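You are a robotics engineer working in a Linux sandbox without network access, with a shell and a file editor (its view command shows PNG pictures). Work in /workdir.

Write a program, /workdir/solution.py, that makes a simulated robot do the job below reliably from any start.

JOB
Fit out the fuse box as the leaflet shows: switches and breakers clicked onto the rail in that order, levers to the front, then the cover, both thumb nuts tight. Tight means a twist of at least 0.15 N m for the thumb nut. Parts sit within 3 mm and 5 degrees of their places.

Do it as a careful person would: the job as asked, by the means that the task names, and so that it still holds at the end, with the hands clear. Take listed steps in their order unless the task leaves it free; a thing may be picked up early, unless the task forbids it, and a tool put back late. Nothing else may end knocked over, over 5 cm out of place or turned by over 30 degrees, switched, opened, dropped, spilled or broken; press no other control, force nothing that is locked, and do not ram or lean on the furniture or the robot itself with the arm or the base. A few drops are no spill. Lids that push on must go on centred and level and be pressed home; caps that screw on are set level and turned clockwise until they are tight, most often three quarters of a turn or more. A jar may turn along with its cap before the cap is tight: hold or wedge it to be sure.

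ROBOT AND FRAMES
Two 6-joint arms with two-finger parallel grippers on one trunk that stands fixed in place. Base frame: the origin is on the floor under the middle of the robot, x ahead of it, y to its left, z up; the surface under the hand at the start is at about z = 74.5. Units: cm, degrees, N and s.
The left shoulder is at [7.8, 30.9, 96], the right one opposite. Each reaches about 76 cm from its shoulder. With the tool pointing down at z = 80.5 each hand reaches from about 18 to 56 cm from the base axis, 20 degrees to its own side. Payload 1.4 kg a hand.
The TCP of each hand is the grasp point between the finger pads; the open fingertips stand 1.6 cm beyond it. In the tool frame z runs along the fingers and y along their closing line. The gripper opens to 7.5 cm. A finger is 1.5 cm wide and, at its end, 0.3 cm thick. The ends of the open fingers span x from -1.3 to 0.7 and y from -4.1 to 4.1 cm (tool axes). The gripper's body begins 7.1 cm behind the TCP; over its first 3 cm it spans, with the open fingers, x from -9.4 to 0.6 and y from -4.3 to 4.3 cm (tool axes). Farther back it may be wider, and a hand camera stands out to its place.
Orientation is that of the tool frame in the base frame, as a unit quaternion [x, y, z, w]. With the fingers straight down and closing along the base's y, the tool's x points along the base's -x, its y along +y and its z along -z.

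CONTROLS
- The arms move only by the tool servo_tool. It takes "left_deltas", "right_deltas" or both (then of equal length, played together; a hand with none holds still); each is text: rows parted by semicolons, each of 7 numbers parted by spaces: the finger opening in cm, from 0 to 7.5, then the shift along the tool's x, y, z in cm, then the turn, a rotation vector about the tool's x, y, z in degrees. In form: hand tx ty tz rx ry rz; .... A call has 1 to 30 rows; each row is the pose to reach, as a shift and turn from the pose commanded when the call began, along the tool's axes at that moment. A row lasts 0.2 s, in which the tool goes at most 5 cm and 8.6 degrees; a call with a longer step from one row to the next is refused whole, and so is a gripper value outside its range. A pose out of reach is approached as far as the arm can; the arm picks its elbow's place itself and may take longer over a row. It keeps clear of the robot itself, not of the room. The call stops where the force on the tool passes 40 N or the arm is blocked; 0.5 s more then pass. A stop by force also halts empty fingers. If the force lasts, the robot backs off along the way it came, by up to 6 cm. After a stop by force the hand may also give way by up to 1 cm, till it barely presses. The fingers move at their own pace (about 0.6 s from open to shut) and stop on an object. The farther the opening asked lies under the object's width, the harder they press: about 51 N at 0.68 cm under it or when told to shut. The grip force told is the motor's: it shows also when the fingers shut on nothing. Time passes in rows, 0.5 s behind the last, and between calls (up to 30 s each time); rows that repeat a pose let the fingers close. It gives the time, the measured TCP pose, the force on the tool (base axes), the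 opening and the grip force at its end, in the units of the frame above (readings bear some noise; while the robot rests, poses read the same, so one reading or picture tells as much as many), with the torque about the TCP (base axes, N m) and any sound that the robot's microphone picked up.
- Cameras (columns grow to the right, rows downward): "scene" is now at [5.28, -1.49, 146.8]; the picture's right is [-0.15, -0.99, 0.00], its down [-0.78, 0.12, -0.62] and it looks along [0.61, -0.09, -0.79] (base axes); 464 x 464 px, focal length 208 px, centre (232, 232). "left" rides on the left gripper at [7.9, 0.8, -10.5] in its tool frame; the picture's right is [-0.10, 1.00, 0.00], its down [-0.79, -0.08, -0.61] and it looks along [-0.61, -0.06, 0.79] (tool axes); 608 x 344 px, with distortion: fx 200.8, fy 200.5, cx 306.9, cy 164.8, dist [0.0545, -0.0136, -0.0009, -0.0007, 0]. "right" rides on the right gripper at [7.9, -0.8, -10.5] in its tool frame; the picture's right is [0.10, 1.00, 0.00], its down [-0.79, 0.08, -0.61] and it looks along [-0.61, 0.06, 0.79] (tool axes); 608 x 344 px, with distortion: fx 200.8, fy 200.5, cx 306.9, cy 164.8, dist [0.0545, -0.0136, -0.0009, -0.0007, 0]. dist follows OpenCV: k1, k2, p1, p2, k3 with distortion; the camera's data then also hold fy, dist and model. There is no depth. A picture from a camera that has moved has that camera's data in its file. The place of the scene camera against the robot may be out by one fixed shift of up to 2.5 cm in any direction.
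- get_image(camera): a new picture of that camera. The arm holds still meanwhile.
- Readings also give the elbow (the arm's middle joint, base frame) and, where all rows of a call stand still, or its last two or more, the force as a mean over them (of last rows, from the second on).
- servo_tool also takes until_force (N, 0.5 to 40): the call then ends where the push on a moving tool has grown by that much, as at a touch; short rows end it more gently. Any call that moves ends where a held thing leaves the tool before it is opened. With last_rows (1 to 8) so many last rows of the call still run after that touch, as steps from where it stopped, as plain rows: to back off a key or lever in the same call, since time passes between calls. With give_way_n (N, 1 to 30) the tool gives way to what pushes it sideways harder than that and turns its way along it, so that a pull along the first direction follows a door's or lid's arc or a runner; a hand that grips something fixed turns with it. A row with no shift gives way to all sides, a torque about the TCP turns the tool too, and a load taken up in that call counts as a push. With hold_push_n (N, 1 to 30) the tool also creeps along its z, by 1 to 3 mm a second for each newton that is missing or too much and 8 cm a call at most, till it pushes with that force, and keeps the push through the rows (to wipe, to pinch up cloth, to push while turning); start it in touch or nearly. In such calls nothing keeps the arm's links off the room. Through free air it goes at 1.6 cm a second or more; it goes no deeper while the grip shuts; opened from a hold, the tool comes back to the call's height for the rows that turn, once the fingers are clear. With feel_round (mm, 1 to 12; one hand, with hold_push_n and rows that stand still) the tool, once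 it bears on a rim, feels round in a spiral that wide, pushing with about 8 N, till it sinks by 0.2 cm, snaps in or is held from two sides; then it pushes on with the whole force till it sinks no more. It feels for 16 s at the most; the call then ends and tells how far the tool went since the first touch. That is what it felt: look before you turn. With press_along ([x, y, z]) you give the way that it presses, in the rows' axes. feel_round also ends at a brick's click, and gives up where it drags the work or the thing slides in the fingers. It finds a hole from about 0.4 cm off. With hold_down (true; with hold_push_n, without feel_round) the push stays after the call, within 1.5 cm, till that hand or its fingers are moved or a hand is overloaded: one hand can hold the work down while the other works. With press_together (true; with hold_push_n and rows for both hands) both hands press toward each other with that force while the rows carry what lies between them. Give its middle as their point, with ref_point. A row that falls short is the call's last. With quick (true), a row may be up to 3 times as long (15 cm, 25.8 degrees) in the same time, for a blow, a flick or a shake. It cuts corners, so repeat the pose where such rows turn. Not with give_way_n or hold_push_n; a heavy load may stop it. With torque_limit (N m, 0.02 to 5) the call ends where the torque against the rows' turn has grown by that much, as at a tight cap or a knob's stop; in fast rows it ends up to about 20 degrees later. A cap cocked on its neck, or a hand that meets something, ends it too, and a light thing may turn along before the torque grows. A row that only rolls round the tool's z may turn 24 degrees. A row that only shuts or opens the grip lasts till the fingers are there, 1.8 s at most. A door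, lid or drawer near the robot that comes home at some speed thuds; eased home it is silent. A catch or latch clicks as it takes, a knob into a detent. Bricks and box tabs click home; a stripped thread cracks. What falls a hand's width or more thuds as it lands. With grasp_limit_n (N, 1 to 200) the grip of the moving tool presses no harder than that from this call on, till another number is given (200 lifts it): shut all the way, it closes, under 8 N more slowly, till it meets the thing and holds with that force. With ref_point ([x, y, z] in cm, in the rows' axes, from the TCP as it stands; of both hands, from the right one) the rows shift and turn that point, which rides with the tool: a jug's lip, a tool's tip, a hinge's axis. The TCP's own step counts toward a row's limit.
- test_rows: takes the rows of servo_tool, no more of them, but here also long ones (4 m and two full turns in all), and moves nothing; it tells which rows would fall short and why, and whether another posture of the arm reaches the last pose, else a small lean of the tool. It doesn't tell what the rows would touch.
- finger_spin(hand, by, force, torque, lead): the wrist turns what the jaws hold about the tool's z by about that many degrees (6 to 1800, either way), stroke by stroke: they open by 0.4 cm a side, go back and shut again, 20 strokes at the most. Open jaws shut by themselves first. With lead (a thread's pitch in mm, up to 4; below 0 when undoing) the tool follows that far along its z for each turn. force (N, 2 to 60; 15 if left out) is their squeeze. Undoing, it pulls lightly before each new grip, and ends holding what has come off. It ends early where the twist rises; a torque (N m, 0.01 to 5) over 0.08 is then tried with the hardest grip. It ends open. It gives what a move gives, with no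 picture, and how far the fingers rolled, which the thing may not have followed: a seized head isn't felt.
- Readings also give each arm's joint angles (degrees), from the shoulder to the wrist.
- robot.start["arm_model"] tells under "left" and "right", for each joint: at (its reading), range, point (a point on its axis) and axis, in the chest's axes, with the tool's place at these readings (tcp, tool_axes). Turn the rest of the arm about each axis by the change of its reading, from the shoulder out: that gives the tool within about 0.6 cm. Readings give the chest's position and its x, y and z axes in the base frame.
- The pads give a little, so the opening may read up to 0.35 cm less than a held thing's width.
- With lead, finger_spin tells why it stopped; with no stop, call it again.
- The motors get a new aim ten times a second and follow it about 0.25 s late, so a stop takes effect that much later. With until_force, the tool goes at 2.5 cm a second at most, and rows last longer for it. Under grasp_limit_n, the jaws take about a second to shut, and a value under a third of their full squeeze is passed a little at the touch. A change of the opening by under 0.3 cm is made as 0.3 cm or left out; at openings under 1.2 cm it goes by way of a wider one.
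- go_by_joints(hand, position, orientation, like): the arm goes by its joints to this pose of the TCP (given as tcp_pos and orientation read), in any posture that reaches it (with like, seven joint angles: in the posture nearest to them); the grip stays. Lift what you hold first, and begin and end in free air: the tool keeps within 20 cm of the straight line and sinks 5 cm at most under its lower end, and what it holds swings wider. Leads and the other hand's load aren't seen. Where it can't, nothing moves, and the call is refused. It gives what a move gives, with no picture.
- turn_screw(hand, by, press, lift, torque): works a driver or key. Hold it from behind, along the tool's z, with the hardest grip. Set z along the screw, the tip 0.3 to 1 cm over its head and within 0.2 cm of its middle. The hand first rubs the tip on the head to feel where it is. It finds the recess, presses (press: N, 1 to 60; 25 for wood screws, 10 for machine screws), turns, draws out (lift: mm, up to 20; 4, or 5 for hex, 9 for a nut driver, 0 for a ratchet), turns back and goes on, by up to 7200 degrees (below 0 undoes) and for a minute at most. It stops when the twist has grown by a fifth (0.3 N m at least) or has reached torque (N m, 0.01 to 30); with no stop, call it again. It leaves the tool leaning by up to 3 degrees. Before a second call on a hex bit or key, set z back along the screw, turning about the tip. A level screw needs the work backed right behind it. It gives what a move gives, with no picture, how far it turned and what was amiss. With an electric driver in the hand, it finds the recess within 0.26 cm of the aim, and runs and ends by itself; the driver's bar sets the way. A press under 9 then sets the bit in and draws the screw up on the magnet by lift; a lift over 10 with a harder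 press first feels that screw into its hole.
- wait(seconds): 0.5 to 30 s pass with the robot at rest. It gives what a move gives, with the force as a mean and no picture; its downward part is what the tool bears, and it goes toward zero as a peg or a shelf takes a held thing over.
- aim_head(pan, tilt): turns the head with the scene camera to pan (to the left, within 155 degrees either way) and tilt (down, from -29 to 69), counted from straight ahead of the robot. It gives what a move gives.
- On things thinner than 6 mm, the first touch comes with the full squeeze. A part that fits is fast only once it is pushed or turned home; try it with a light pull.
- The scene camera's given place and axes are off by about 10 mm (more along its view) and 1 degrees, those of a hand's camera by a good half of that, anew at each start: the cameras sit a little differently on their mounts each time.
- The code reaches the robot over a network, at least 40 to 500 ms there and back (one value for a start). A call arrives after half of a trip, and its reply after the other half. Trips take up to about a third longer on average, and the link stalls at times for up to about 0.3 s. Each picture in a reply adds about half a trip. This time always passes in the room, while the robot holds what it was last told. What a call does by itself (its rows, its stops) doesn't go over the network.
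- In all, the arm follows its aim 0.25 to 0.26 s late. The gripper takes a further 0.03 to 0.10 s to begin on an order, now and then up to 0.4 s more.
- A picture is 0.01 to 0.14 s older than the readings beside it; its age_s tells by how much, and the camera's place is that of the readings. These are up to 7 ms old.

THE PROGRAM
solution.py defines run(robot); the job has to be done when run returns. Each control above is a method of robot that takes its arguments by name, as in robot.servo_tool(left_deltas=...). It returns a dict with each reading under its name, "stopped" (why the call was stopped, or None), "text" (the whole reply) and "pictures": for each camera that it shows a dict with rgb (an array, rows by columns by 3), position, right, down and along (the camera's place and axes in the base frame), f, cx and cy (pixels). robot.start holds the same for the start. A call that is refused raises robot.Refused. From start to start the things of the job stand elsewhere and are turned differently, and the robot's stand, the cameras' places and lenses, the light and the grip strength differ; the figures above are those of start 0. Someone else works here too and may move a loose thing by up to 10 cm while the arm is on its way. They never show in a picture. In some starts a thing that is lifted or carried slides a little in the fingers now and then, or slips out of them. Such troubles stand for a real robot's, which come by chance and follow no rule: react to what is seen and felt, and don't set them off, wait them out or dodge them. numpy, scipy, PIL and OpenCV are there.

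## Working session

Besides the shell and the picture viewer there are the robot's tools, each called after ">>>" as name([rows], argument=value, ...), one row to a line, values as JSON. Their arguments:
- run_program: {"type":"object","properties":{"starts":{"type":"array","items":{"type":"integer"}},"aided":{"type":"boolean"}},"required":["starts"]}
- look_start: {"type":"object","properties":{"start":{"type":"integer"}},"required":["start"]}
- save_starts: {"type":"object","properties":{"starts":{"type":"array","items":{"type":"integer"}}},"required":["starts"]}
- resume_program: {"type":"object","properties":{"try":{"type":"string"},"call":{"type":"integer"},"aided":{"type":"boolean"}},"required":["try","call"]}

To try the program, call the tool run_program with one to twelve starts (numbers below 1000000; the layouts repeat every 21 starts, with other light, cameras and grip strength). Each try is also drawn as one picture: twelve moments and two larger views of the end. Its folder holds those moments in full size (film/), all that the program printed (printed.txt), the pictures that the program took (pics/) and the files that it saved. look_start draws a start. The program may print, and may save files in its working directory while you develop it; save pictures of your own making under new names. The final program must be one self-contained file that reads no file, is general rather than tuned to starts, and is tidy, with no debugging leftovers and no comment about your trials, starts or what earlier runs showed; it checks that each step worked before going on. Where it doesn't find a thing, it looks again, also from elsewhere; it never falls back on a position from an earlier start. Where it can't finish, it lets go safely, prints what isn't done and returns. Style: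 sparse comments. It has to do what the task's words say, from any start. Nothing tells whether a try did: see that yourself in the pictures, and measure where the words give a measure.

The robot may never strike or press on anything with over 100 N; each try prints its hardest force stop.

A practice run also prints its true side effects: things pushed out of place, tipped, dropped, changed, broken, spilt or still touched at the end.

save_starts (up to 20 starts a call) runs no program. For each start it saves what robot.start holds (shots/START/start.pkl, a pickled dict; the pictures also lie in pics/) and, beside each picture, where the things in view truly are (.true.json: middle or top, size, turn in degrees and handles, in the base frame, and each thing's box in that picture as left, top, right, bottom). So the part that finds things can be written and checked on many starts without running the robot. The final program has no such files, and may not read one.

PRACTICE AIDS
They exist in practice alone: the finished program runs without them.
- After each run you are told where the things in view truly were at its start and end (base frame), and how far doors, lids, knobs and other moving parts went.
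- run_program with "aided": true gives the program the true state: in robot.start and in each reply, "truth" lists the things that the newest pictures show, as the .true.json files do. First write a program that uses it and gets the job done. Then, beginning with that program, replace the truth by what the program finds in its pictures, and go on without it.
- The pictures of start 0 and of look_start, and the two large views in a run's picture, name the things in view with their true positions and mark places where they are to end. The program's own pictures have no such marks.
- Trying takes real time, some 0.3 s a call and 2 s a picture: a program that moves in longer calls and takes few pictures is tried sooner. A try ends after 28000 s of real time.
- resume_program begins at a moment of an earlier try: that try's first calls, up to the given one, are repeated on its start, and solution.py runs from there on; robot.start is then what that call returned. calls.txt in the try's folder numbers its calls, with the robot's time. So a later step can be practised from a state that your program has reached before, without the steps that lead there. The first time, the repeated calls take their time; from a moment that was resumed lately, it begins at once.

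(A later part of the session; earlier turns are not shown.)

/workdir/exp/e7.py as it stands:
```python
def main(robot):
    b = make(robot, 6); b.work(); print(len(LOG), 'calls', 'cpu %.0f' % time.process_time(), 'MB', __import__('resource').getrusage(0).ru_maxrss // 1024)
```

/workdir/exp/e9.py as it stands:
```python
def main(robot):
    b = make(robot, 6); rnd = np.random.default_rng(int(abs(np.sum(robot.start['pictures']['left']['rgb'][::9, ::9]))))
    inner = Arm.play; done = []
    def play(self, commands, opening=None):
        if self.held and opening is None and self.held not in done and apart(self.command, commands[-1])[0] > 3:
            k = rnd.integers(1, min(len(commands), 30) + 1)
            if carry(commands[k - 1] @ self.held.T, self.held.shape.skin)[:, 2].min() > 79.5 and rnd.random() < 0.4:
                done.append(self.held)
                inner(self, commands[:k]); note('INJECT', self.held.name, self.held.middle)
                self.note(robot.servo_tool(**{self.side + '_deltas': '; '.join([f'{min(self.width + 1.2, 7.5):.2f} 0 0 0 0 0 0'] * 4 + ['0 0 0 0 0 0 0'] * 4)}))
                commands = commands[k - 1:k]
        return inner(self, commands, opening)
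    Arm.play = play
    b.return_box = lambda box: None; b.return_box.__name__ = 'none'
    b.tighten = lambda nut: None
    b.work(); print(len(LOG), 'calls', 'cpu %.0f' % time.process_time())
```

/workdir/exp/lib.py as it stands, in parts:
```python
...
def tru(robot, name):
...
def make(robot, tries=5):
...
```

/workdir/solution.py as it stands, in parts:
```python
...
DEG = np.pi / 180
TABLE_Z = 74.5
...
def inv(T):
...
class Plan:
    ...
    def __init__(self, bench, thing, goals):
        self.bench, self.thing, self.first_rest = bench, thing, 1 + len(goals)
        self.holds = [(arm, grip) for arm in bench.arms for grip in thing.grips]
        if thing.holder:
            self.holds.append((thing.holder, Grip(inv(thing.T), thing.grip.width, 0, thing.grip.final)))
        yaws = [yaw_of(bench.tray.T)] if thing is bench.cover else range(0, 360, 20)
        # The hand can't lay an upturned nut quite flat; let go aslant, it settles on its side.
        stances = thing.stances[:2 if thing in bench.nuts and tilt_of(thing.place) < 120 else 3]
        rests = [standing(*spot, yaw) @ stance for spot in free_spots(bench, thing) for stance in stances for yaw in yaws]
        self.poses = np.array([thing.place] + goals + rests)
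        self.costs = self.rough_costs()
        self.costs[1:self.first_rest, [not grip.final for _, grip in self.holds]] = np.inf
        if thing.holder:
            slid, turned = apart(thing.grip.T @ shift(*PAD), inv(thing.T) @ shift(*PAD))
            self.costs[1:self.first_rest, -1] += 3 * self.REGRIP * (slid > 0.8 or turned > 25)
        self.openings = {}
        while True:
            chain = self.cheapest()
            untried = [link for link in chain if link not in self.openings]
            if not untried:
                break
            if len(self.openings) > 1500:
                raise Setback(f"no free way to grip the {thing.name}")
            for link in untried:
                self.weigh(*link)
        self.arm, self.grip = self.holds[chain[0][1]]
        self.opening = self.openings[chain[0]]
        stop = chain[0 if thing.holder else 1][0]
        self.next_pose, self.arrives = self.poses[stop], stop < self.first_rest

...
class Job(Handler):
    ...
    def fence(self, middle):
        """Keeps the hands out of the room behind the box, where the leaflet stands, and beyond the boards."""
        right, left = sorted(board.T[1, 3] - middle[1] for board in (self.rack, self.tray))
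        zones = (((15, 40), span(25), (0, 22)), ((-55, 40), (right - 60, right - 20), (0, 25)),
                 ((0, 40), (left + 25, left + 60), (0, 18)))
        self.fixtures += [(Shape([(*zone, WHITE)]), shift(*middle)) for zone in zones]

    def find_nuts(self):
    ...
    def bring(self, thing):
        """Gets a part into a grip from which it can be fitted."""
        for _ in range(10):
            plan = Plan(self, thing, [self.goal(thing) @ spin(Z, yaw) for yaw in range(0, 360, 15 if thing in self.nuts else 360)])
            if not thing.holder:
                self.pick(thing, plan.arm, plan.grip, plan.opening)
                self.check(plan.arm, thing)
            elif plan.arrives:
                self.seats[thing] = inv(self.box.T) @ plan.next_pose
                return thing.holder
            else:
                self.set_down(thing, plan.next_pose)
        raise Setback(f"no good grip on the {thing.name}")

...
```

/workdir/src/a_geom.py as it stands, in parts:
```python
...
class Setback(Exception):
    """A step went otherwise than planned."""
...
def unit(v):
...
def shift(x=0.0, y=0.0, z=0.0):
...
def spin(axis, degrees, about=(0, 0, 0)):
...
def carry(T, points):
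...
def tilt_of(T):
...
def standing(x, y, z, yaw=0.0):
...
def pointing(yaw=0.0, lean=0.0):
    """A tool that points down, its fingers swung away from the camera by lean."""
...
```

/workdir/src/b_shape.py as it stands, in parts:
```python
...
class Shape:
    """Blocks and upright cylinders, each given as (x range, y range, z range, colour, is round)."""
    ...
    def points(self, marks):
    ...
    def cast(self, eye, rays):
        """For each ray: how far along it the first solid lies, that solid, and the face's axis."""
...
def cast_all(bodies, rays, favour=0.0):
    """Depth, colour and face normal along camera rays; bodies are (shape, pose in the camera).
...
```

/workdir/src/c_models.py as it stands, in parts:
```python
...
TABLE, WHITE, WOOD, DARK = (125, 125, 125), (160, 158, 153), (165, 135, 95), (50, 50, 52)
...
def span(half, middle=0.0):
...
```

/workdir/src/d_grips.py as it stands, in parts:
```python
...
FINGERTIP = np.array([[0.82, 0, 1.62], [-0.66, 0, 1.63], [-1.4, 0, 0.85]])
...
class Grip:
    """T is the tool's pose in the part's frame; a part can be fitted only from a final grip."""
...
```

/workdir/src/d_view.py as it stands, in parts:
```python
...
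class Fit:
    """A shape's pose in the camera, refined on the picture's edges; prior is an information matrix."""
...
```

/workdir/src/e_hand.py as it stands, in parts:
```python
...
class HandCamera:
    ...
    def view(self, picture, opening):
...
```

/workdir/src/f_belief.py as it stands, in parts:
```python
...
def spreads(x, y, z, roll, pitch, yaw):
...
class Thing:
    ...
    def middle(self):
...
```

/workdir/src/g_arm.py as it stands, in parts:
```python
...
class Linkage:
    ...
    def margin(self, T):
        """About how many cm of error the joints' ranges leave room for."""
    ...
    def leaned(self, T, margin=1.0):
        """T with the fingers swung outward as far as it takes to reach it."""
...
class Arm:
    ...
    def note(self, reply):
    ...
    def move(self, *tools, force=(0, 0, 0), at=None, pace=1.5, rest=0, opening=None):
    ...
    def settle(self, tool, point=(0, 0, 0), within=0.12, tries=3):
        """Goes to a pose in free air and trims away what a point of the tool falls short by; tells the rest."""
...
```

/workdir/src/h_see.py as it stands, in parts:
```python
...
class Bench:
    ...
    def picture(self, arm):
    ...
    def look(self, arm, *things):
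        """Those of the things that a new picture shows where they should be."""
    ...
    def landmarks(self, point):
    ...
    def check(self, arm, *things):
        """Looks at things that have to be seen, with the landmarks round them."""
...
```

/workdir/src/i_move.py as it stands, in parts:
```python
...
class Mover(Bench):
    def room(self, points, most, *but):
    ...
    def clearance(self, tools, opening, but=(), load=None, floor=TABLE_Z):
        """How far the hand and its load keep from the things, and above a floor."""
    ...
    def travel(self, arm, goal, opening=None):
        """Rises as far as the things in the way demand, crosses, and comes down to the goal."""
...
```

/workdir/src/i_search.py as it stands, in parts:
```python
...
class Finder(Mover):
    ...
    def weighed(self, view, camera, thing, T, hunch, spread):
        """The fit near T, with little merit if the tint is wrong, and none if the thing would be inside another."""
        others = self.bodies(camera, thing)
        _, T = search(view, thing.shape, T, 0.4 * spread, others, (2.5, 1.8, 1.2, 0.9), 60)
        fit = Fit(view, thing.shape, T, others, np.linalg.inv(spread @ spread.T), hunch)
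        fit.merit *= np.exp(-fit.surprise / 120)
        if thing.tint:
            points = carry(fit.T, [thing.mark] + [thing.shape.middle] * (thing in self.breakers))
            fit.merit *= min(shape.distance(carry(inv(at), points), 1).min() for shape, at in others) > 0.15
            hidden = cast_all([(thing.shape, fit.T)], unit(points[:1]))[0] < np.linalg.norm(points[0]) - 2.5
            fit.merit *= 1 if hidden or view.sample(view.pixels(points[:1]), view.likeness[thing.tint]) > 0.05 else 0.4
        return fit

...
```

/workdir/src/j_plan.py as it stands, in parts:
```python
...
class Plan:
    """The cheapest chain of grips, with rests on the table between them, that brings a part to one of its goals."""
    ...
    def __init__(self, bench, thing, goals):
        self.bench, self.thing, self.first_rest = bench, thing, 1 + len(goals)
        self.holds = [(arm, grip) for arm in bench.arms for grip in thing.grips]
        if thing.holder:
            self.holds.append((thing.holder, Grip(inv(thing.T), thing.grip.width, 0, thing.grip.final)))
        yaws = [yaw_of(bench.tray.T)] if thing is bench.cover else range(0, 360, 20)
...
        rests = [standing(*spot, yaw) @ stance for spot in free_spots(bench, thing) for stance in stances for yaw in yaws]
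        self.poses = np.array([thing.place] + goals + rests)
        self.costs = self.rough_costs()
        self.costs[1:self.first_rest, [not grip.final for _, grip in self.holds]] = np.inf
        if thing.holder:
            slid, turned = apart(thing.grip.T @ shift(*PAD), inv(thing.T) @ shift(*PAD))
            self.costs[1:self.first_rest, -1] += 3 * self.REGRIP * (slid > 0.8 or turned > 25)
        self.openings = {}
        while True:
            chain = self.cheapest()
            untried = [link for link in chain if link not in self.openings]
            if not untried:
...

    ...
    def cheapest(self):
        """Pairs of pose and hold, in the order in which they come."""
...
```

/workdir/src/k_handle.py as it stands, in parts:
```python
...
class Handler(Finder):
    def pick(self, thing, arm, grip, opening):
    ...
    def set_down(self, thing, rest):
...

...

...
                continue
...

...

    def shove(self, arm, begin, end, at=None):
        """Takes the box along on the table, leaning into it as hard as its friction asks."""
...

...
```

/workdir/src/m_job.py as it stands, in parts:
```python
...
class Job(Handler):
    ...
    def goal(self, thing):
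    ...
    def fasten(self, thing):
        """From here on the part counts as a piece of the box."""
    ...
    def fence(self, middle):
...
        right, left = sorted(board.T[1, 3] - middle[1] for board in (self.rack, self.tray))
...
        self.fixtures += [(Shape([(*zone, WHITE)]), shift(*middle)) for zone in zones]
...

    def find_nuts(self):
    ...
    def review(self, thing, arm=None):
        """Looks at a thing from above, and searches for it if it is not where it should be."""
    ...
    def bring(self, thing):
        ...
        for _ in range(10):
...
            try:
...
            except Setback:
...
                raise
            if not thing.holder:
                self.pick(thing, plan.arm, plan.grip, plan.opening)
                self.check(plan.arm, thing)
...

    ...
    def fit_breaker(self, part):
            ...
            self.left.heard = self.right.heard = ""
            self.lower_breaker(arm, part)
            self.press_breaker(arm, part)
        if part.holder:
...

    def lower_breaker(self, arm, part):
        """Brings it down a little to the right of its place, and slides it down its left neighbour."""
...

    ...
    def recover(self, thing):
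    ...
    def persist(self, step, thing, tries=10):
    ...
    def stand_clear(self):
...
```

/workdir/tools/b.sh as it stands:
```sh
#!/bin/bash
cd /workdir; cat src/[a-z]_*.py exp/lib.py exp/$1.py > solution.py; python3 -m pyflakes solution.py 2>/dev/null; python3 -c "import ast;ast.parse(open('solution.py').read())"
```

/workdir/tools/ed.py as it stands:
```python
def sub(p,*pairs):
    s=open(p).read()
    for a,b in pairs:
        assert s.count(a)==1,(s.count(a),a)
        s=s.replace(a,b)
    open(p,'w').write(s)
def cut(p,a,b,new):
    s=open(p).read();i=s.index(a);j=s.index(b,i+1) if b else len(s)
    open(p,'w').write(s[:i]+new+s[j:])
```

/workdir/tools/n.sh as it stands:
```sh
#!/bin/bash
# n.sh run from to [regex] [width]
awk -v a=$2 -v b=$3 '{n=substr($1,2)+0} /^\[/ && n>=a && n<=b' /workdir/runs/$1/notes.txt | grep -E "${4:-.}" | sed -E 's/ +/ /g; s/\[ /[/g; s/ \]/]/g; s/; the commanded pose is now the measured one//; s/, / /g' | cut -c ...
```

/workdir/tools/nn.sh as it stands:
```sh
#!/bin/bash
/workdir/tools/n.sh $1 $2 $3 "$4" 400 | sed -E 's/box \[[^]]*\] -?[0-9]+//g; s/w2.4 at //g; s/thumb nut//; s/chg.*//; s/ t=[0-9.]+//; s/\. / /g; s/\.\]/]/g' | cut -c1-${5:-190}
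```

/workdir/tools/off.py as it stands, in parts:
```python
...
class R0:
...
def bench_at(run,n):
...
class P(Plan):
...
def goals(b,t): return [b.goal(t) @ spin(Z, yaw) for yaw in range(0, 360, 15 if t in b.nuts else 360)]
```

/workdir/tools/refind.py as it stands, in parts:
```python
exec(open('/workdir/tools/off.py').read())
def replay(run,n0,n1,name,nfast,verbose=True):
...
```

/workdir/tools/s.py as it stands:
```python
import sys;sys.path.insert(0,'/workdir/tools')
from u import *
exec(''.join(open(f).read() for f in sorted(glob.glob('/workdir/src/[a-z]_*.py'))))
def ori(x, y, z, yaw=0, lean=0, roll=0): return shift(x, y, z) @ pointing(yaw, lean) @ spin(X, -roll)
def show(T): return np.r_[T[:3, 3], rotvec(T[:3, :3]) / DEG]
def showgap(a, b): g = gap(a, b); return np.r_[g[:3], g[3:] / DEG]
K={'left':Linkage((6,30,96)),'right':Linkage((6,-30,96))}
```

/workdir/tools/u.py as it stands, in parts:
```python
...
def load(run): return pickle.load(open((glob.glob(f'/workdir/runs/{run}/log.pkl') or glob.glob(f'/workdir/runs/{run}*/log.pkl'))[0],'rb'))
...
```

```bash
cd /workdir; python3 - <<'E'
exec(open('tools/ed.py').read())
sub('src/m_job.py',('''        """Keeps the hands out of the room behind the box, where the leaflet stands, and beyond the boards."""''','''        """Keeps the hands off the leaflet, which leans back behind the box, and out of the room beyond the boards."""'''),
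('''        zones = (((15, 40), span(25), (0, 22)), ((-55, 40), (right - 60, right - 20), (0, 25)),
                 ((0, 40), (left + 25, left + 60), (0, 18)))
        self.fixtures += [(Shape([(*zone, WHITE)]), shift(*middle)) for zone in zones]
''','''        zones = ((-55, 40), (right - 60, right - 20), (0, 25)), ((0, 40), (left + 25, left + 60), (0, 18))
        self.fixtures += [(Shape([(*zone, WHITE)]), shift(*middle)) for zone in zones]
        self.fixtures.append((Shape([((0, 25), (-28, 35), (0, 31), WHITE)]), shift(*middle + 14 * X) @ spin(Y, 23)))
'''),
('''            plan = Plan(self, thing, [self.goal(thing) @ spin(Z, yaw) for yaw in range(0, 360, 15 if thing in self.nuts else 360)])
            if not thing.holder:
''','''            yaws = range(0, 360, 15) if thing in self.nuts else [0]
            try:
                plan = Plan(self, thing, [self.goal(thing) @ spin(Z, yaw) for yaw in yaws])
            except Setback:
                (self.lay_aside if thing.holder else self.rake)(thing)
                raise
            if not thing.holder:
'''))
sub('src/j_plan.py',('''        # The hand can't lay an upturned nut quite flat; let go aslant, it settles on its side.
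        stances = thing.stances[:2 if thing in bench.nuts and tilt_of(thing.place) < 120 else 3]
''','''        # An upturned part needs the shakier stances too: a breaker on end, a nut let go aslant.
        stances = thing.stances[:-1 if tilt_of(thing.place) > 120 else 2 if thing in bench.nuts else 3]
'''))
sub('src/k_handle.py',('''    def shove(self''','''    def strokes(self, thing):
        """Free ways to push a part along with the shut fingers; first those that leave it handiest."""
        def handiness(step):
            end = np.r_[(thing.middle + step)[:2], TABLE_Z + 1]
            return self.room(end[None], 9, thing)[0] - 0.04 * (end[0] - 39) ** 2 - 0.1 * abs(end[1])

        skin = carry(thing.T, thing.shape.skin)
        foot = np.r_[thing.middle[:2], max(skin[:, 2].min(), TABLE_Z)]
        steps = [carry(spin(Z, heading), length * X) for heading in range(0, 360, 20) for length in (4, 8)]
        for step in sorted(steps, key=handiness, reverse=True):
            way = unit(step)
            if min(self.room(skin + 0.5 * Z + share * step, 1, thing).min() for share in (0.5, 1)) < 0:
                continue
            yaws = np.arctan2(way[1], way[0]) / DEG + np.array([90, -90, 0, 180])
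            for back, yaw, arm in itertools.product((2, 4, 6), yaws, self.arms):
                place = foot + 2.3 * Z - (max((foot - skin) @ way) + back) * way
                tools = np.array([arm.links.leaned(shift(*place + share * (step + back * way)) @ pointing(yaw))
                                  for share in np.linspace(0, 1, 7)])
                if arm.links.margin(tools).min() > 0.8 and self.clearance(tools, 0, [thing]) > 0.1:
                    if self.clearance([shift(z=height) @ tools[0] for height in (0, 2, 4, 7)], 0) > 0.2:
                        yield arm, tools, step

    def rake(self, thing):
        for arm, tools, step in itertools.islice(self.strokes(thing), 1):
            self.travel(arm, shift(z=7) @ tools[0], 0)
            self.look(arm, *self.landmarks(thing.middle), thing)
            if arm.settle(tools[0], within=0.3, tries=1) < 1:
                thing.last_seen = thing.last_seen + step
                arm.move(*tools, pace=0.6, rest=1)
                arm.move(tools[-2])

    def shove(self'''))
E
cat > /tmp/t7.py <<'E'
exec(open('/workdir/tools/off.py').read())
def sim(b,t):
    s=''
    for k in range(3):
        p=P(b,t,goals(b,t))
        if p.ok: return s+str(len(p.cheapest())//2)
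        t0=time.time();st=next(b.strokes(t),None)
        if not st: return s+'X'
        s+=f'r{st[0].side[0]}{st[2][:2].round().astype(int).tolist()}'.replace(' ','');t.T=shift(*st[2])@t.T
    return s+'-'
for run,n,k,home in (('019_start36',134,1,(49,-7.5)),('019_start26',564,6,(54,-7.5))):
    b,d=bench_at(run,n);b.fence(np.r_[home,74.5])
    for t in b.breakers[:k]: b.fasten(t)
    print(sim(b,b.breakers[k]))
t=b.breakers[6];print(b.box.T[:3,3],b.rack.T[:3,3])
for x,y in eval(sys.argv[1]):
  for k in (1,3,5):
    out=[]
    for yaw in range(0,360,72):
        t.T=standing(x,y,74.5,yaw)@t.stances[k];out.append(sim(b,t))
    print(x,y,k,*out)
E
time (python3 /tmp/t7.py "((19.7,28.6),(20,5),(33,31))" > /tmp/a & python3 /tmp/t7.py "((62,18),(58,-3),(24,-3))"; wait; cat /tmp/a)
```

```text
3
rl[-6,5]3
[38.64 -2.69 74.56] [52.41 39.77 74.43]
62 18 1 rl[-4,-7]rl[-4,7]3 rl[-6,-5]3 3 2 2
62 18 3 rl[-4,-7]rl[-4,7]rl[-8,3]- rl[-4,-7]rr[-4,7]rl[-8,3]- 2 2 rl[-4,-7]rr[-4,7]rl[-8,3]-
62 18 5 3 rl[-4,-7]4 3 3 3
58 -3 1 2 rl[-4,1]rr[-1,4]3 rl[-4,1]rr[-1,4]3 rl[-6,5]3 rl[-6,5]rl[1,-4]rr[-1,4]-
58 -3 3 rr[-6,5]rr[1,-4]rr[-1,4]- rr[-6,5]2 rr[-6,5]rl[-1,-4]rr[-1,4]- 2 rr[-6,5]rl[-1,-4]2
58 -3 5 rr[-6,5]rl[-1,-4]X 4 3 3 3
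24 -3 1 2 3 3 rr[-1,4]rl[1,-4]rr[-1,4]- 3
24 -3 3 rl[1,4]rr[1,-4]rl[1,4]- rl[1,4]2 rl[1,4]rr[1,-4]rl[1,4]- rl[1,4]rr[1,-4]rl[1,4]- 2
24 -3 5 rl[1,4]rr[1,-4]rl[1,4]- 3 rl[1,4]rr[1,-4]rl[1,4]- rl[1,4]rr[1,-4]rl[1,4]- 3
3
rl[-6,5]3
[38.64 -2.69 74.56] [52.41 39.77 74.43]
19.7 28.6 1 X 2 2 X X
19.7 28.6 3 2 2 X X 2
19.7 28.6 5 3 3 X X 3
20 5 1 X X 2 rl[-4,0]X X
20 5 3 2 2 X X 2
20 5 5 3 3 X 3 3
33 31 1 2 2 2 2 3
33 31 3 2 2 2 2 2
33 31 5 3 3 3 3 3
real	2m40.836s
user	5m10.340s
sys	0m0.715s
```

```bash
cd /workdir; python3 - <<'E'
exec(open('tools/ed.py').read())
cut('src/k_handle.py','    def strokes(self','    def shove(self','''    def strokes(self, thing):
        """Free ways to draw a part along under the shut fingertips; first those that leave it handiest."""
        def handiness(step):
            end = (thing.middle + step)[:2]
            out = min(np.linalg.norm(end - arm.links.base[:2]) for arm in self.arms)
            return self.room(np.array([(*end, TABLE_Z + z) for z in (1, 6)]), 9, thing).min() - 0.03 * (out - 33) ** 2

        skin = carry(thing.T, thing.shape.skin)
        steps = [carry(spin(Z, heading), length * X) for heading in range(0, 360, 20) for length in (4, 10)]
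        for step in sorted(steps, key=handiness, reverse=True):
            way = unit(step)
            above = thing.middle + 0.3 * max((skin - thing.middle) @ way) * (way + 0.3 * np.cross(Z, way)) + 10 * Z
            depth = thing.shape.cast(carry(inv(thing.T), above), -thing.T[2:3, :3])[0][0]
            if depth > 15 or min(self.room(skin + 0.5 * Z + share * step, 1, thing).min() for share in (0.5, 1)) < 0:
                continue
            for yaw, arm in itertools.product((0, 45, -45, 90, -90), self.arms):
                tools = np.array([arm.links.leaned(shift(*above - (depth - 1.6) * Z + share * step) @ pointing(yaw))
                                  for share in np.linspace(0, 1, 5)])
                tools = shift(*above - depth * Z - min(carry(tools[0], FINGERTIP), key=lambda tip: tip[2])) @ tools
                if arm.links.margin(tools).min() > 0.8 and self.clearance([shift(z=4) @ tools[0], *tools], 0, [thing]) > 0.1:
                    yield arm, tools, step

    def rake(self, thing):
        for arm, tools, step in itertools.islice(self.strokes(thing), 1):
            self.travel(arm, shift(z=4) @ tools[0], 0)
            self.look(arm, *self.landmarks(thing.middle), thing)
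            arm.settle(shift(z=0.7) @ tools[0], within=0.2, tries=1)
            thing.last_seen = thing.last_seen + step
            arm.move(*tools, force=-5 * Z + 3 * unit(step), pace=0.6, rest=1)

''')
E
cat > exp/e10.py <<'E'
def main(robot):
    b = make(robot, 3)
    b.persist(b.survey, b.box); b.persist(b.fetch_box, b.box)
    for part, spot, k in ((b.breakers[2], (53, 16), 1), (b.breakers[0], (22, 26), 1), (b.breakers[3], (25, 40), 3)):
      try:
        keep = part.grips; part.grips = [Grip(g.T, g.width, g.cost, True) for g in keep]
        for _ in range(8):
            plan = Plan(b, part, [standing(*spot, TABLE_Z, yaw) @ part.stances[j] for yaw in range(0, 360, 20) for j in (k, k + 1)])
            if not part.holder: b.pick(part, plan.arm, plan.grip, plan.opening); b.check(plan.arm, part)
            else:
                b.set_down(part, plan.next_pose)
                if plan.arrives: break
        part.grips = keep
        b.review(part)
        for _ in range(2):
            st = next(b.strokes(part), None); note('RAKE', part.name, st and st[2], tru(robot, part.name))
            with contextlib.suppress(Setback): b.rake(part)
            b.recover(part); note('RAKED', tru(robot, part.name))
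      except Setback: b.stand_clear()
    part = b.nuts[0]; b.review(part)
    for _ in range(2):
        st = next(b.strokes(part), None); note('RAKE', part.name, st and st[2], tru(robot, 'thumb nut0'), tru(robot, 'thumb nut1'))
        with contextlib.suppress(Setback): b.rake(part)
        b.recover(part); note('RAKED', tru(robot, 'thumb nut0'), tru(robot, 'thumb nut1'))
E
tools/b.sh e10; sed -i 's/for k in (1,3,5)/for k in (1,3)/' /tmp/t7.py; python3 /tmp/t7.py "((19.7,28.6),(20,5))" > /tmp/a & python3 /tmp/t7.py "((62,18),(58,-3),(24,-3))"; wait; cat /tmp/a
```

```text
3
rl[-8,6]3
[38.64 -2.69 74.56] [52.41 39.77 74.43]
62 18 1 rl[-9,3]3 rl[-9,3]3 3 2 2
62 18 3 rl[-9,3]rl[-10,0]rl[-10,0]- rl[-9,3]2 2 2 rl[-9,3]rr[-10,0]rl[-10,0]-
58 -3 1 2 rl[-2,-10]rr[-5,-9]3 rr[-2,-10]3 rr[-2,-10]3 rl[-2,-10]rr[-5,-9]2
58 -3 3 rl[-2,-10]rl[-5,-9]rl[-10,0]- rl[-2,-10]rl[-5,-9]rl[-10,0]- rl[-2,-10]rl[-5,-9]rl[-10,0]- 2 rl[-2,-10]rl[-5,-9]2
24 -3 1 2 3 3 rr[-1,4]rr[-1,-4]rr[1,4]- 3
24 -3 3 rl[-1,4]rl[-1,-4]rl[1,4]- rl[-1,4]2 rl[-1,4]rl[-1,-4]rl[1,4]- rl[-1,4]rl[-1,-4]rl[-1,4]- 2
3
rl[-8,6]3
[38.64 -2.69 74.56] [52.41 39.77 74.43]
19.7 28.6 1 X 2 2 rl[10,0]3 rl[9,-3]3
19.7 28.6 3 2 2 rl[9,-3]rl[4,-1]2 rl[10,0]rl[3,-3]2 2
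20 5 1 rr[4,-1]2 X 2 rr[4,-1]rr[-1,-4]rr[-1,4]- rr[3,-3]3
20 5 3 2 2 rl[3,-3]rl[-1,-4]rl[1,4]- rl[3,-3]rl[-1,-4]rl[1,-4]- 2
```

```bash
cd /workdir; python3 - <<'E'
exec(open('tools/ed.py').read())
sub('src/j_plan.py',('''        # An upturned part needs the shakier stances too: a breaker on end, a nut let go aslant.
        stances = thing.stances[:-1 if tilt_of(thing.place) > 120 else 2 if thing in bench.nuts else 3]
''','''        # An upended part may need the shakier stances too: a breaker on end, a nut let go aslant.
        upended = tilt_of(thing.place) > 120 or thing in bench.breakers and abs(thing.place[2, 0]) > 0.7
        stances = thing.stances[:-1 if upended else 2 if thing in bench.nuts else 3]
'''))
E
tools/b.sh e10; sed -i 's/for k in (1,3)/for k in (3,)/' /tmp/t7.py; python3 /tmp/t7.py "((19.7,28.6),(20,5))" > /tmp/a & python3 /tmp/t7.py "((62,18),(58,-3),(24,-3))"; wait; cat /tmp/a
```

```text
3
rl[-8,6]3
[38.64 -2.69 74.56] [52.41 39.77 74.43]
62 18 3 3 rl[-9,3]2 2 2 3
58 -3 3 3 3 3 3 3
24 -3 3 3 3 3 3 3
3
rl[-8,6]3
[38.64 -2.69 74.56] [52.41 39.77 74.43]
19.7 28.6 3 2 2 3 3 2
20 5 3 3 2 3 3 2
```

>>> run_program(starts=[26,27], aided=true)

```text
start 26: the program ran to its end; ended at 433 s after 198 calls; force stops 0; side effects: none; picture: runs/020_start26/film.png
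truly, at the start (base frame, cm): fuse box cover middle [53.5, -40.5, 77.5], turned -90.0 degrees; red main switch middle [58.5, 31.8, 79.3], turned -91.0 degrees; orange safety switch middle [58.7, 46.8, 79.3], turned -91.0 degrees; purple breaker middle [47.0, 36.5, 79.3], turned -91.0 degrees; yellow breaker middle [47.1, 48.0, 79.3], turned -91.0 degrees; blue breaker middle [58.6, 39.3, 79.3], turned -91.0 degrees; black breaker middle [46.9, 31.0, 79.3], turned -91.0 degrees; green breaker middle [47.0, 42.3, 79.3], turned -91.0 degrees; thumb nut middle [43.0, -35.5, 76.8], turned -90.0 degrees; thumb nut middle [43.0, -45.5, 76.8], turned -90.0 degrees; cover board middle [51.5, -40.5, 75.5], turned -90.0 degrees; breaker board middle [52.8, 39.4, 75.3], turned -91.0 degrees
truly, at the end (base frame, cm): fuse box cover middle [53.5, -40.5, 77.5], turned -90.0 degrees; red main switch middle [27.4, 29.2, 76.3], turned 166.0 degrees; orange safety switch middle [58.7, 46.8, 79.3], turned -91.0 degrees; purple breaker middle [47.6, 19.0, 75.4], turned -6.0 degrees; yellow breaker middle [34.0, 22.3, 78.1], turned -91.0 degrees; blue breaker middle [58.6, 39.3, 79.3], turned -91.0 degrees; black breaker middle [46.9, 31.0, 79.3], turned -91.0 degrees; green breaker middle [47.0, 42.3, 79.3], turned -91.0 degrees; thumb nut middle [43.0, -35.5, 76.8], turned -90.0 degrees; thumb nut middle [39.0, -44.4, 75.9], turned -126.0 degrees; cover board middle [51.5, -40.5, 75.5], turned -90.0 degrees; breaker board middle [52.8, 39.4, 75.3], turned -91.0 degrees; fuse box middle [38.8, -2.5, 78.8], turned -90.0 degrees
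truly, parts that move: vice handle turns from 0 (shut) to 4900 (open) degrees: 0 at the start, 0 to 0 on the way, 0 at the end; vice jaw slides from -2 (shut) to 55 (open) mm: -2 at the start, -2 to -2 on the way, -2 at the end

start 27: the program ran to its end; ended at 582 s after 263 calls; force stops 0; side effects: none; picture: runs/020_start27/film.png
truly, at the start (base frame, cm): fuse box cover middle [53.5, -45.5, 77.5], turned -90.0 degrees; red main switch middle [59.6, 26.8, 79.3], turned -90.0 degrees; orange safety switch middle [59.5, 41.8, 79.3], turned -90.0 degrees; purple breaker middle [47.9, 31.3, 79.3], turned -90.0 degrees; yellow breaker middle [47.9, 42.8, 79.3], turned -90.0 degrees; blue breaker middle [59.5, 34.3, 79.3], turned -90.0 degrees; black breaker middle [48.0, 25.8, 79.3], turned -90.0 degrees; green breaker middle [47.9, 37.1, 79.3], turned -90.0 degrees; thumb nut middle [43.0, -40.5, 76.8], turned -90.0 degrees; thumb nut middle [43.0, -50.5, 76.8], turned -90.0 degrees; cover board middle [51.5, -45.5, 75.5], turned -90.0 degrees; breaker board middle [53.7, 34.3, 75.3], turned -90.0 degrees
truly, at the end (base frame, cm): fuse box cover middle [53.5, -45.5, 77.5], turned -90.0 degrees; red main switch middle [33.1, 38.0, 76.3], turned 169.0 degrees; orange safety switch middle [59.5, 41.8, 79.3], turned -90.0 degrees; purple breaker middle [39.9, 17.3, 75.4], turned 169.0 degrees; yellow breaker middle [37.2, 28.6, 78.1], turned -91.0 degrees; blue breaker middle [59.5, 34.3, 79.3], turned -90.0 degrees; black breaker middle [48.0, 25.8, 79.3], turned -90.0 degrees; green breaker middle [47.9, 37.1, 79.3], turned -90.0 degrees; thumb nut middle [43.0, -40.5, 76.8], turned -90.0 degrees; thumb nut middle [39.2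, -49.8, 75.9], turned -113.0 degrees; cover board middle [51.5, -45.5, 75.5], turned -90.0 degrees; breaker board middle [53.7, 34.3, 75.3], turned -90.0 degrees
truly, parts that move: vice handle turns from 0 (shut) to 4900 (open) degrees: 0 at the start, 0 to 0 on the way, 0 at the end; vice jaw slides from -2 (shut) to 55 (open) mm: -2 at the start, -2 to -2 on the way, -2 at the end
```

```bash
cd /workdir; for s in 26 27; do tools/nn.sh 020_start$s 0 400 "RAKE|SETBACK|RANK.*(red|purple|yellow)" 170 | tail -n +7; done
```

```text
[100] SETBACK the purple part left the fingers
[140] SETBACK the red part left the fingers
[156] SETBACK the yellow part is not where it should be
[169] RAKE  [-10 0 0] TRUE [4.2 -33 2.3] yaw 0.0 tilt 0  TRUE [4.2 -43 2.3] yaw 0.0 tilt 0 
[181] RAKED TRUE [4.2 -33 2.3] yaw 0.0 tilt 0  TRUE [2.2 -41.9 1.6] yaw -20.0 tilt 109 
[181] RAKE  [-9.4 -3.42 0] TRUE [4.2 -33 2.3] yaw 0.0 tilt 0  TRUE [2.2 -41.9 1.6] yaw -20.0 tilt 109 
[198] RAKED TRUE [4.2 -33 2.3] yaw 0.0 tilt 0  TRUE [0.2 -41.9 1.4] yaw -36.0 tilt 180 
[44] RANK yellow part 6 [47.8 43.3 79.4] t1 y1 [-0.2 0.9 0.7]; [47.7 43.2 79.5] t1 y-180 [0.4 0.1 0]; [47.9 43.3 79.2] t10 y-180 [0.3 -0.1 0]; cpu 74
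[90] RAKE purple part [-3.76 1.37 0] TRUE [15.97 19.05 0.9] yaw 258.0 tilt 90 
[101] RANK purple part 2 [49.2 17.2 75.3] t90 y-99 [0.8]; cpu 83
[103] RANK purple part 3 [49.2 17.3 75.3] t90 y-101 [0.8 0.6]; cpu 85
[103] RAKED TRUE [12.42 20.38 0.9] yaw 258.0 tilt 90 
[103] RAKE purple part [-10 0 0] TRUE [12.42 20.38 0.9] yaw 258.0 tilt 90 
[114] RANK purple part 2 [39.7 17.6 75.5] t90 y-100 [0.5]; cpu 87
[116] RANK purple part 3 [39.7 17.6 75.4] t90 y-101 [0.5 0.7]; cpu 89
[116] RAKED TRUE [3.03 21.01 0.9] yaw 257.0 tilt 90 
[162] RAKE red part [9.4 3.42 0] TRUE [-14.27 29.82 1.8] yaw 258.0 tilt 90 
[172] RANK red part 1 cpu 100
[174] RANK red part 0 cpu 104
[178] RANK red part 0 cpu 109
[180] RANK red part 2 [31.4 29.1 76.4] t89 y-99 [-0 -0 -0.1 1]; cpu 111
[182] RANK red part 4 [31.4 28.8 76.4] t90 y-99 [-0 -0.1 1 1.3]; cpu 113
[182] RAKED TRUE [-4.97 32.39 1.8] yaw 258.0 tilt 90 
[182] RAKE red part [1.74 9.85 0] TRUE [-4.97 32.39 1.8] yaw 258.0 tilt 90 
[192] RANK red part 0 cpu 118
[194] RANK red part 0 cpu 123
[196] RANK red part 2 cpu 128
[198] RANK red part 1 cpu 130
[200] RANK red part 0 cpu 130
[202] RANK red part 0 cpu 135
[204] RANK red part 0 cpu 139
[206] RANK red part 1 [33.1 38.3 76.1] t89 y-101 [-0 -0.1 -0 0.9]; cpu 141
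[208] RANK red part 2 [33.1 38.3 76.1] t89 y-101 [-0.1 -0 0.9 -0.1]; cpu 143
[210] RANK red part 3 [33.1 38.5 76.3] t89 y-100 [-0 0.9 -0.1 1.2]; cpu 145
[210] RAKED TRUE [-3.04 41.93 1.8] yaw 257.0 tilt 90 
[221] SETBACK the yellow part is not where it should be
[233] RAKE  [-10 0 0] TRUE [4.12 -36.87 2.3] yaw -2.0 tilt 0  TRUE [3.77 -46.86 2.3] yaw -2.0 tilt 0 
[247] RAKED TRUE [4.12 -36.87 2.3] yaw -2.0 tilt 0  TRUE [1.78 -46.39 1.6] yaw -13.0 tilt 109 
[247] RAKE  [-10 0 0] TRUE [4.12 -36.87 2.3] yaw -2.0 tilt 0  TRUE [1.78 -46.39 1.6] yaw -13.0 tilt 109 
[263] RAKED TRUE [4.12 -36.87 2.3] yaw -2.0 tilt 0  TRUE [-0.01 -46.03 1.4] yaw -25.0 tilt 180 
```

```bash
cd /workdir; tools/nn.sh 020_start27 210 232 "PLAN|SETBACK|FIT|fit yellow|servo" 200 | head -16; python3 tools/o.py 020_start27 1.0 3 172 174 192 194 196 208 221 ; python3 - <<'E'
exec(open('/workdir/tools/u.py').read())
E
```

```text
[210] PLAN yellow part l w1.7 at [47 43 81] z[0.7 0 -0.7] m8.5 c0.8 > l w1.7 at [25 42 79] z[-0.1 -0.7 -0.7] m4.8 c0.8 7 0.6s
[211] servo l [47.72 42.58 89.1] F [-2.4 -1.0 -0.2] g 3.71 0.1 
[212] servo l [47.83 42.5 87.39] F [-0.1 -0.1 1.2] g 3.71 0.0 
[213] fit yellow part q0.55/60/x0 q0.53/69/x0 at [47.71 43.21 75.81 0.04 0.09 0.29] 
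[214] servo l [47.75 42.41 84.47] F [-0.2 0.9 0.6] g 3.71 0.3 
[215] servo l [47.7 42.51 84.28] F [0.0 -0.4 -0.2] g 3.71 0.1 
[216] fit yellow part q0.75/54/x0 q0.72/54/x0 at [47.62 43.27 75.83 0.04 0.09 0.42] 
[217] servo l [47.59 42.57 83.87] F [0.2 -0.2 -0.2] g 3.71 0.0 
[218] servo l [47.61 42.73 80.42] F [-1.2 0.0 0.7] g 3.71 0.1 
[219] servo l [47.61 42.72 80.4] F [0.44 0.23 0.49] g 1.72 60.3 
[220] servo l [47.43 42.57 82.39] F [0.6 0.8 -1.4] g 1.72 60.0 
[221] NOFIT yellow part q0.45/29/x0 q0.50/32/x0 q0.49/32/x0 at [47.38 43.17 77.79 0.32 0.73 -0.27] 
[221] SETBACK the yellow part is not where it should be
[222] servo l [47.28 42.47 86.4] F [-0.1 0.0 -2.2] g 1.72 60.2 
[223] servo l [47.07 42.43 89.94] F [-0.8 -1.3 -1.9] g 1.72 59.9 
[224] servo l [37.27 28.65 90.23] F [-0.1 0.4 -1.5] g 1.72 59.7 
```

View /workdir/v/a.png

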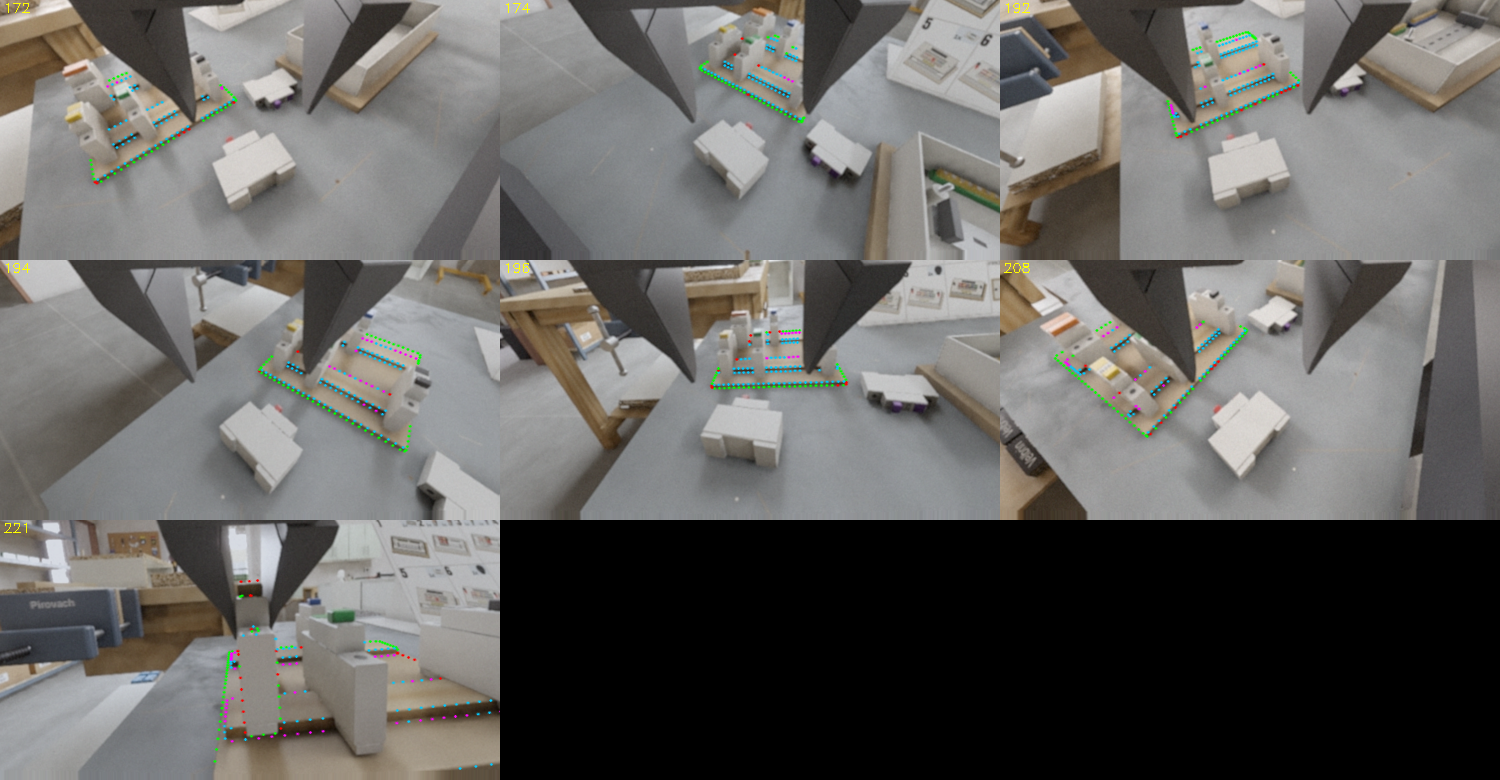

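```bash
cd /workdir; python3 - <<'E'
exec(open('tools/ed.py').read())
sub('src/i_search.py',('''            hidden = cast_all([(thing.shape, fit.T)], unit(points[:1]))[0] < np.linalg.norm(points[0]) - 2.5
''','''            hidden = (cast_all([(thing.shape, fit.T)], points[:1])[1] == WHITE).all() and thing in self.breakers
'''))
E
python3 tools/refind.py 020_start27 172 211 red 0 > /tmp/a &
cat > /tmp/t8.py <<'E'
exec(open('/workdir/tools/off.py').read())
for r in sorted(glob.glob('/workdir/runs/01[789]*')):
    run=r.split('/')[-1];d=load(run);b=Job(R0(d['start']));out=[];done=set()
    for e in d['log']:
        if 'fits' in e and 4.2<e['width']<4.7:
            for name,T,*_ in e['fits']:
                if name.endswith('part') and name not in done:
                    done.add(name);arm=getattr(b,e['kw']['camera']);arm.camera.tool=e['mount'];v=arm.camera.view(e['r']['pictures'][arm.side],e['width'])
                    t=next(t for t in b.breakers if t.name==name)
                    f=[Fit(v,t.shape,T@spin(Z,a),(),np.linalg.inv(spreads(.1,.1,.1,1,1,1))) for a in (0,180)]
                    out.append('%.2f/%.2f'%(f[0].merit,f[1].merit))
    print(run[4:],*out)
E
python3 /tmp/t8.py; wait; cut -c1-190 /tmp/a
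```

```text
start22 2.14/0.54 2.08/0.62 1.74/0.64 2.42/0.96 1.66/0.45 1.94/0.72 2.38/0.76
start23 2.22/0.44 2.41/0.56 1.59/0.54 1.81/0.60 1.73/0.55 1.84/0.77 1.78/0.67
start24 1.82/0.66 1.44/0.50 1.40/0.66 1.49/0.57 1.63/0.90 1.77/0.59 1.41/0.51
start25 1.87/0.77 1.92/0.71 1.81/0.83 1.94/0.77 1.71/0.72 1.54/1.02 1.91/0.93
start32 2.12/0.54 2.26/0.62 2.04/0.76 2.15/0.80 2.02/0.89 1.93/0.78 1.96/0.88
start8 1.88/0.48 1.87/0.53 1.58/0.51 2.17/0.71 1.58/0.48 1.97/0.62 1.57/0.45
start13 1.98/0.46 1.90/0.49 1.77/0.60 1.76/0.44 1.66/0.57 1.89/0.70 1.66/0.73
start16 2.09/0.51 1.91/0.53 0.21/0.18 2.06/0.83 1.75/0.69
start19 2.13/0.66 2.07/0.54 1.87/0.66 1.95/0.51 1.83/0.38 1.90/0.57 1.75/0.72
start20 2.10/0.37 2.26/0.43 1.49/0.60 1.84/0.73 1.88/0.84 1.85/0.72 1.73/0.64
start22 2.00/0.54 2.09/0.61 1.69/0.68 2.39/0.88 1.74/0.54 2.08/0.78 2.28/0.85
start9 1.80/0.50 2.01/0.50 1.40/0.61 1.61/0.55 1.41/0.62 1.90/0.83 1.81/0.73
start26 2.02/0.57 2.05/0.60 1.60/0.67 2.12/0.54 1.78/0.62 1.78/0.43 2.01/0.81
start27 1.97/0.51 2.37/0.42 1.79/0.60 1.83/0.50 1.78/0.64 1.44/0.55
start28 1.96/0.79 1.94/0.69 1.55/0.61 1.59/0.65 1.21/0.94 1.63/0.71
start31 2.06/0.53 1.83/0.59 1.69/0.70 1.98/0.75 1.75/0.75 2.12/0.89 1.90/0.75
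start33 2.08/0.62
start36 2.18/0.61 2.13/0.62
020_start27 [33.1, 38.0, 76.3] 90
172 spot [31. 30.] leads [(30.0, 27.0), (31.0, 32.0)] [31.4 28.9 76.3] t88 [1.1]; 2s
174 spot [31. 27.] leads [(30.0, 27.0)] [31.4 28.8 76.3] t89 [1.1 1.1]; 2s
176 spot [31. 29.] leads [(31.0, 31.0), (30.0, 27.0), (46.0, 52.0)] [31.4 28.7 76.1] t89 [1.1 1.  0.8]; 2s
178 spot [31. 29.] leads [(31.0, 32.0), (30.0, 27.0)] [31.5 28.9 76.1] t88 [1.1 1.  0.8 0.9]; 2s
180 spot [33. 38.] leads [(32.0, 29.0), (62.0, 48.0)] [31.4 29.1 76.3] t89 [1.  0.8 0.9 1.1]; 2s
182 spot [31. 29.] leads [(30.0, 27.0)] [31.4 28.8 76.3] t90 [0.8 0.8 1.  1.3]; 2s
185 spot [29. 31.] leads [(31.0, 32.0), (30.0, 26.0), (48.0, 53.0)] [31.4 28.9 76.2] t88 [0.8 1.  1.3 0.4]; 2s
192 spot [33. 39.] leads [(33.0, 41.0), (32.0, 36.0)] [31.4 28.9 76.2] t88 [ 1.   1.3  0.4 -0.7]; 2s
194 spot [33. 41.] leads [(32.0, 41.0), (33.0, 36.0)] [31.4 28.9 76.2] t88 [ 1.3  0.4 -0.7 -0.6]; [33.  38.4 76.5] t89 [-0.7 -0.7  0.9  0.7]; 2s
196 spot [33. 39.] leads [(32.0, 36.0), (33.0, 41.0)] [33.  38.5 76.3] t89 [-0.7  1.   0.8  0.3]; 2s
198 spot [33. 38.] leads [(32.0, 42.0), (32.0, 36.0), (62.0, 48.0)] [33.1 38.5 76.4] t90 [0.9 0.9 0.2 0.8]; 2s
200 spot [63. 48.] leads []
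202 spot [44. 38.] leads [(36.0, 39.0), (33.0, 35.0)] [33.1 38.5 76.4] t90 [ 0.8  0.2  0.8 -0.1]; 4s
204 spot [22. 38.] leads [(31.0, 40.0)] [31.8 38.2 75.9] t92 [ 0.2  0.8 -0.1  0.8]; 2s
206 spot [33. 21.] leads [(54.0, 52.0), (33.0, 36.0)]
208 spot [33. 38.] leads [(32.0, 42.0), (32.0, 36.0), (62.0, 48.0)] [33.1 38.5 76.3] t90 [ 0.7 -0.1  1.1  0.8]; 2s
210 spot [33. 38.] leads [(31.0, 36.0), (34.0, 40.0)] [33.1 38.4 76.4] t90 [-0.1  0.9  0.9  1.2]; 2s
```

```bash
cd /workdir; python3 - <<'E'
exec(open('tools/ed.py').read())
sub('src/m_job.py',('''    def lower_breaker(self, arm, part):''','''    def check_facing(self, arm, part):
        view, prior, turned = self.picture(arm), np.linalg.inv(spreads(0.1, 0.1, 0.1, 1, 1, 1)), part.T @ spin(Z, 180)
        forward, backward = (Fit(view, part.shape, arm.camera.tool @ T, (), prior).merit for T in (part.T, turned))
        if backward > forward + 0.2:
            part.T = turned
            raise Setback(f"the {part.name} is held back to front")

    def lower_breaker(self, arm, part):'''),
('''            self.lower_breaker(arm, part)
''','''            self.check_facing(arm, part)
            self.lower_breaker(arm, part)
'''))
E
sed -i 's/make(robot, 6)/make(robot, 8)/' exp/e9.py exp/e7.py; tools/b.sh e9
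```

```text
(no output)
```

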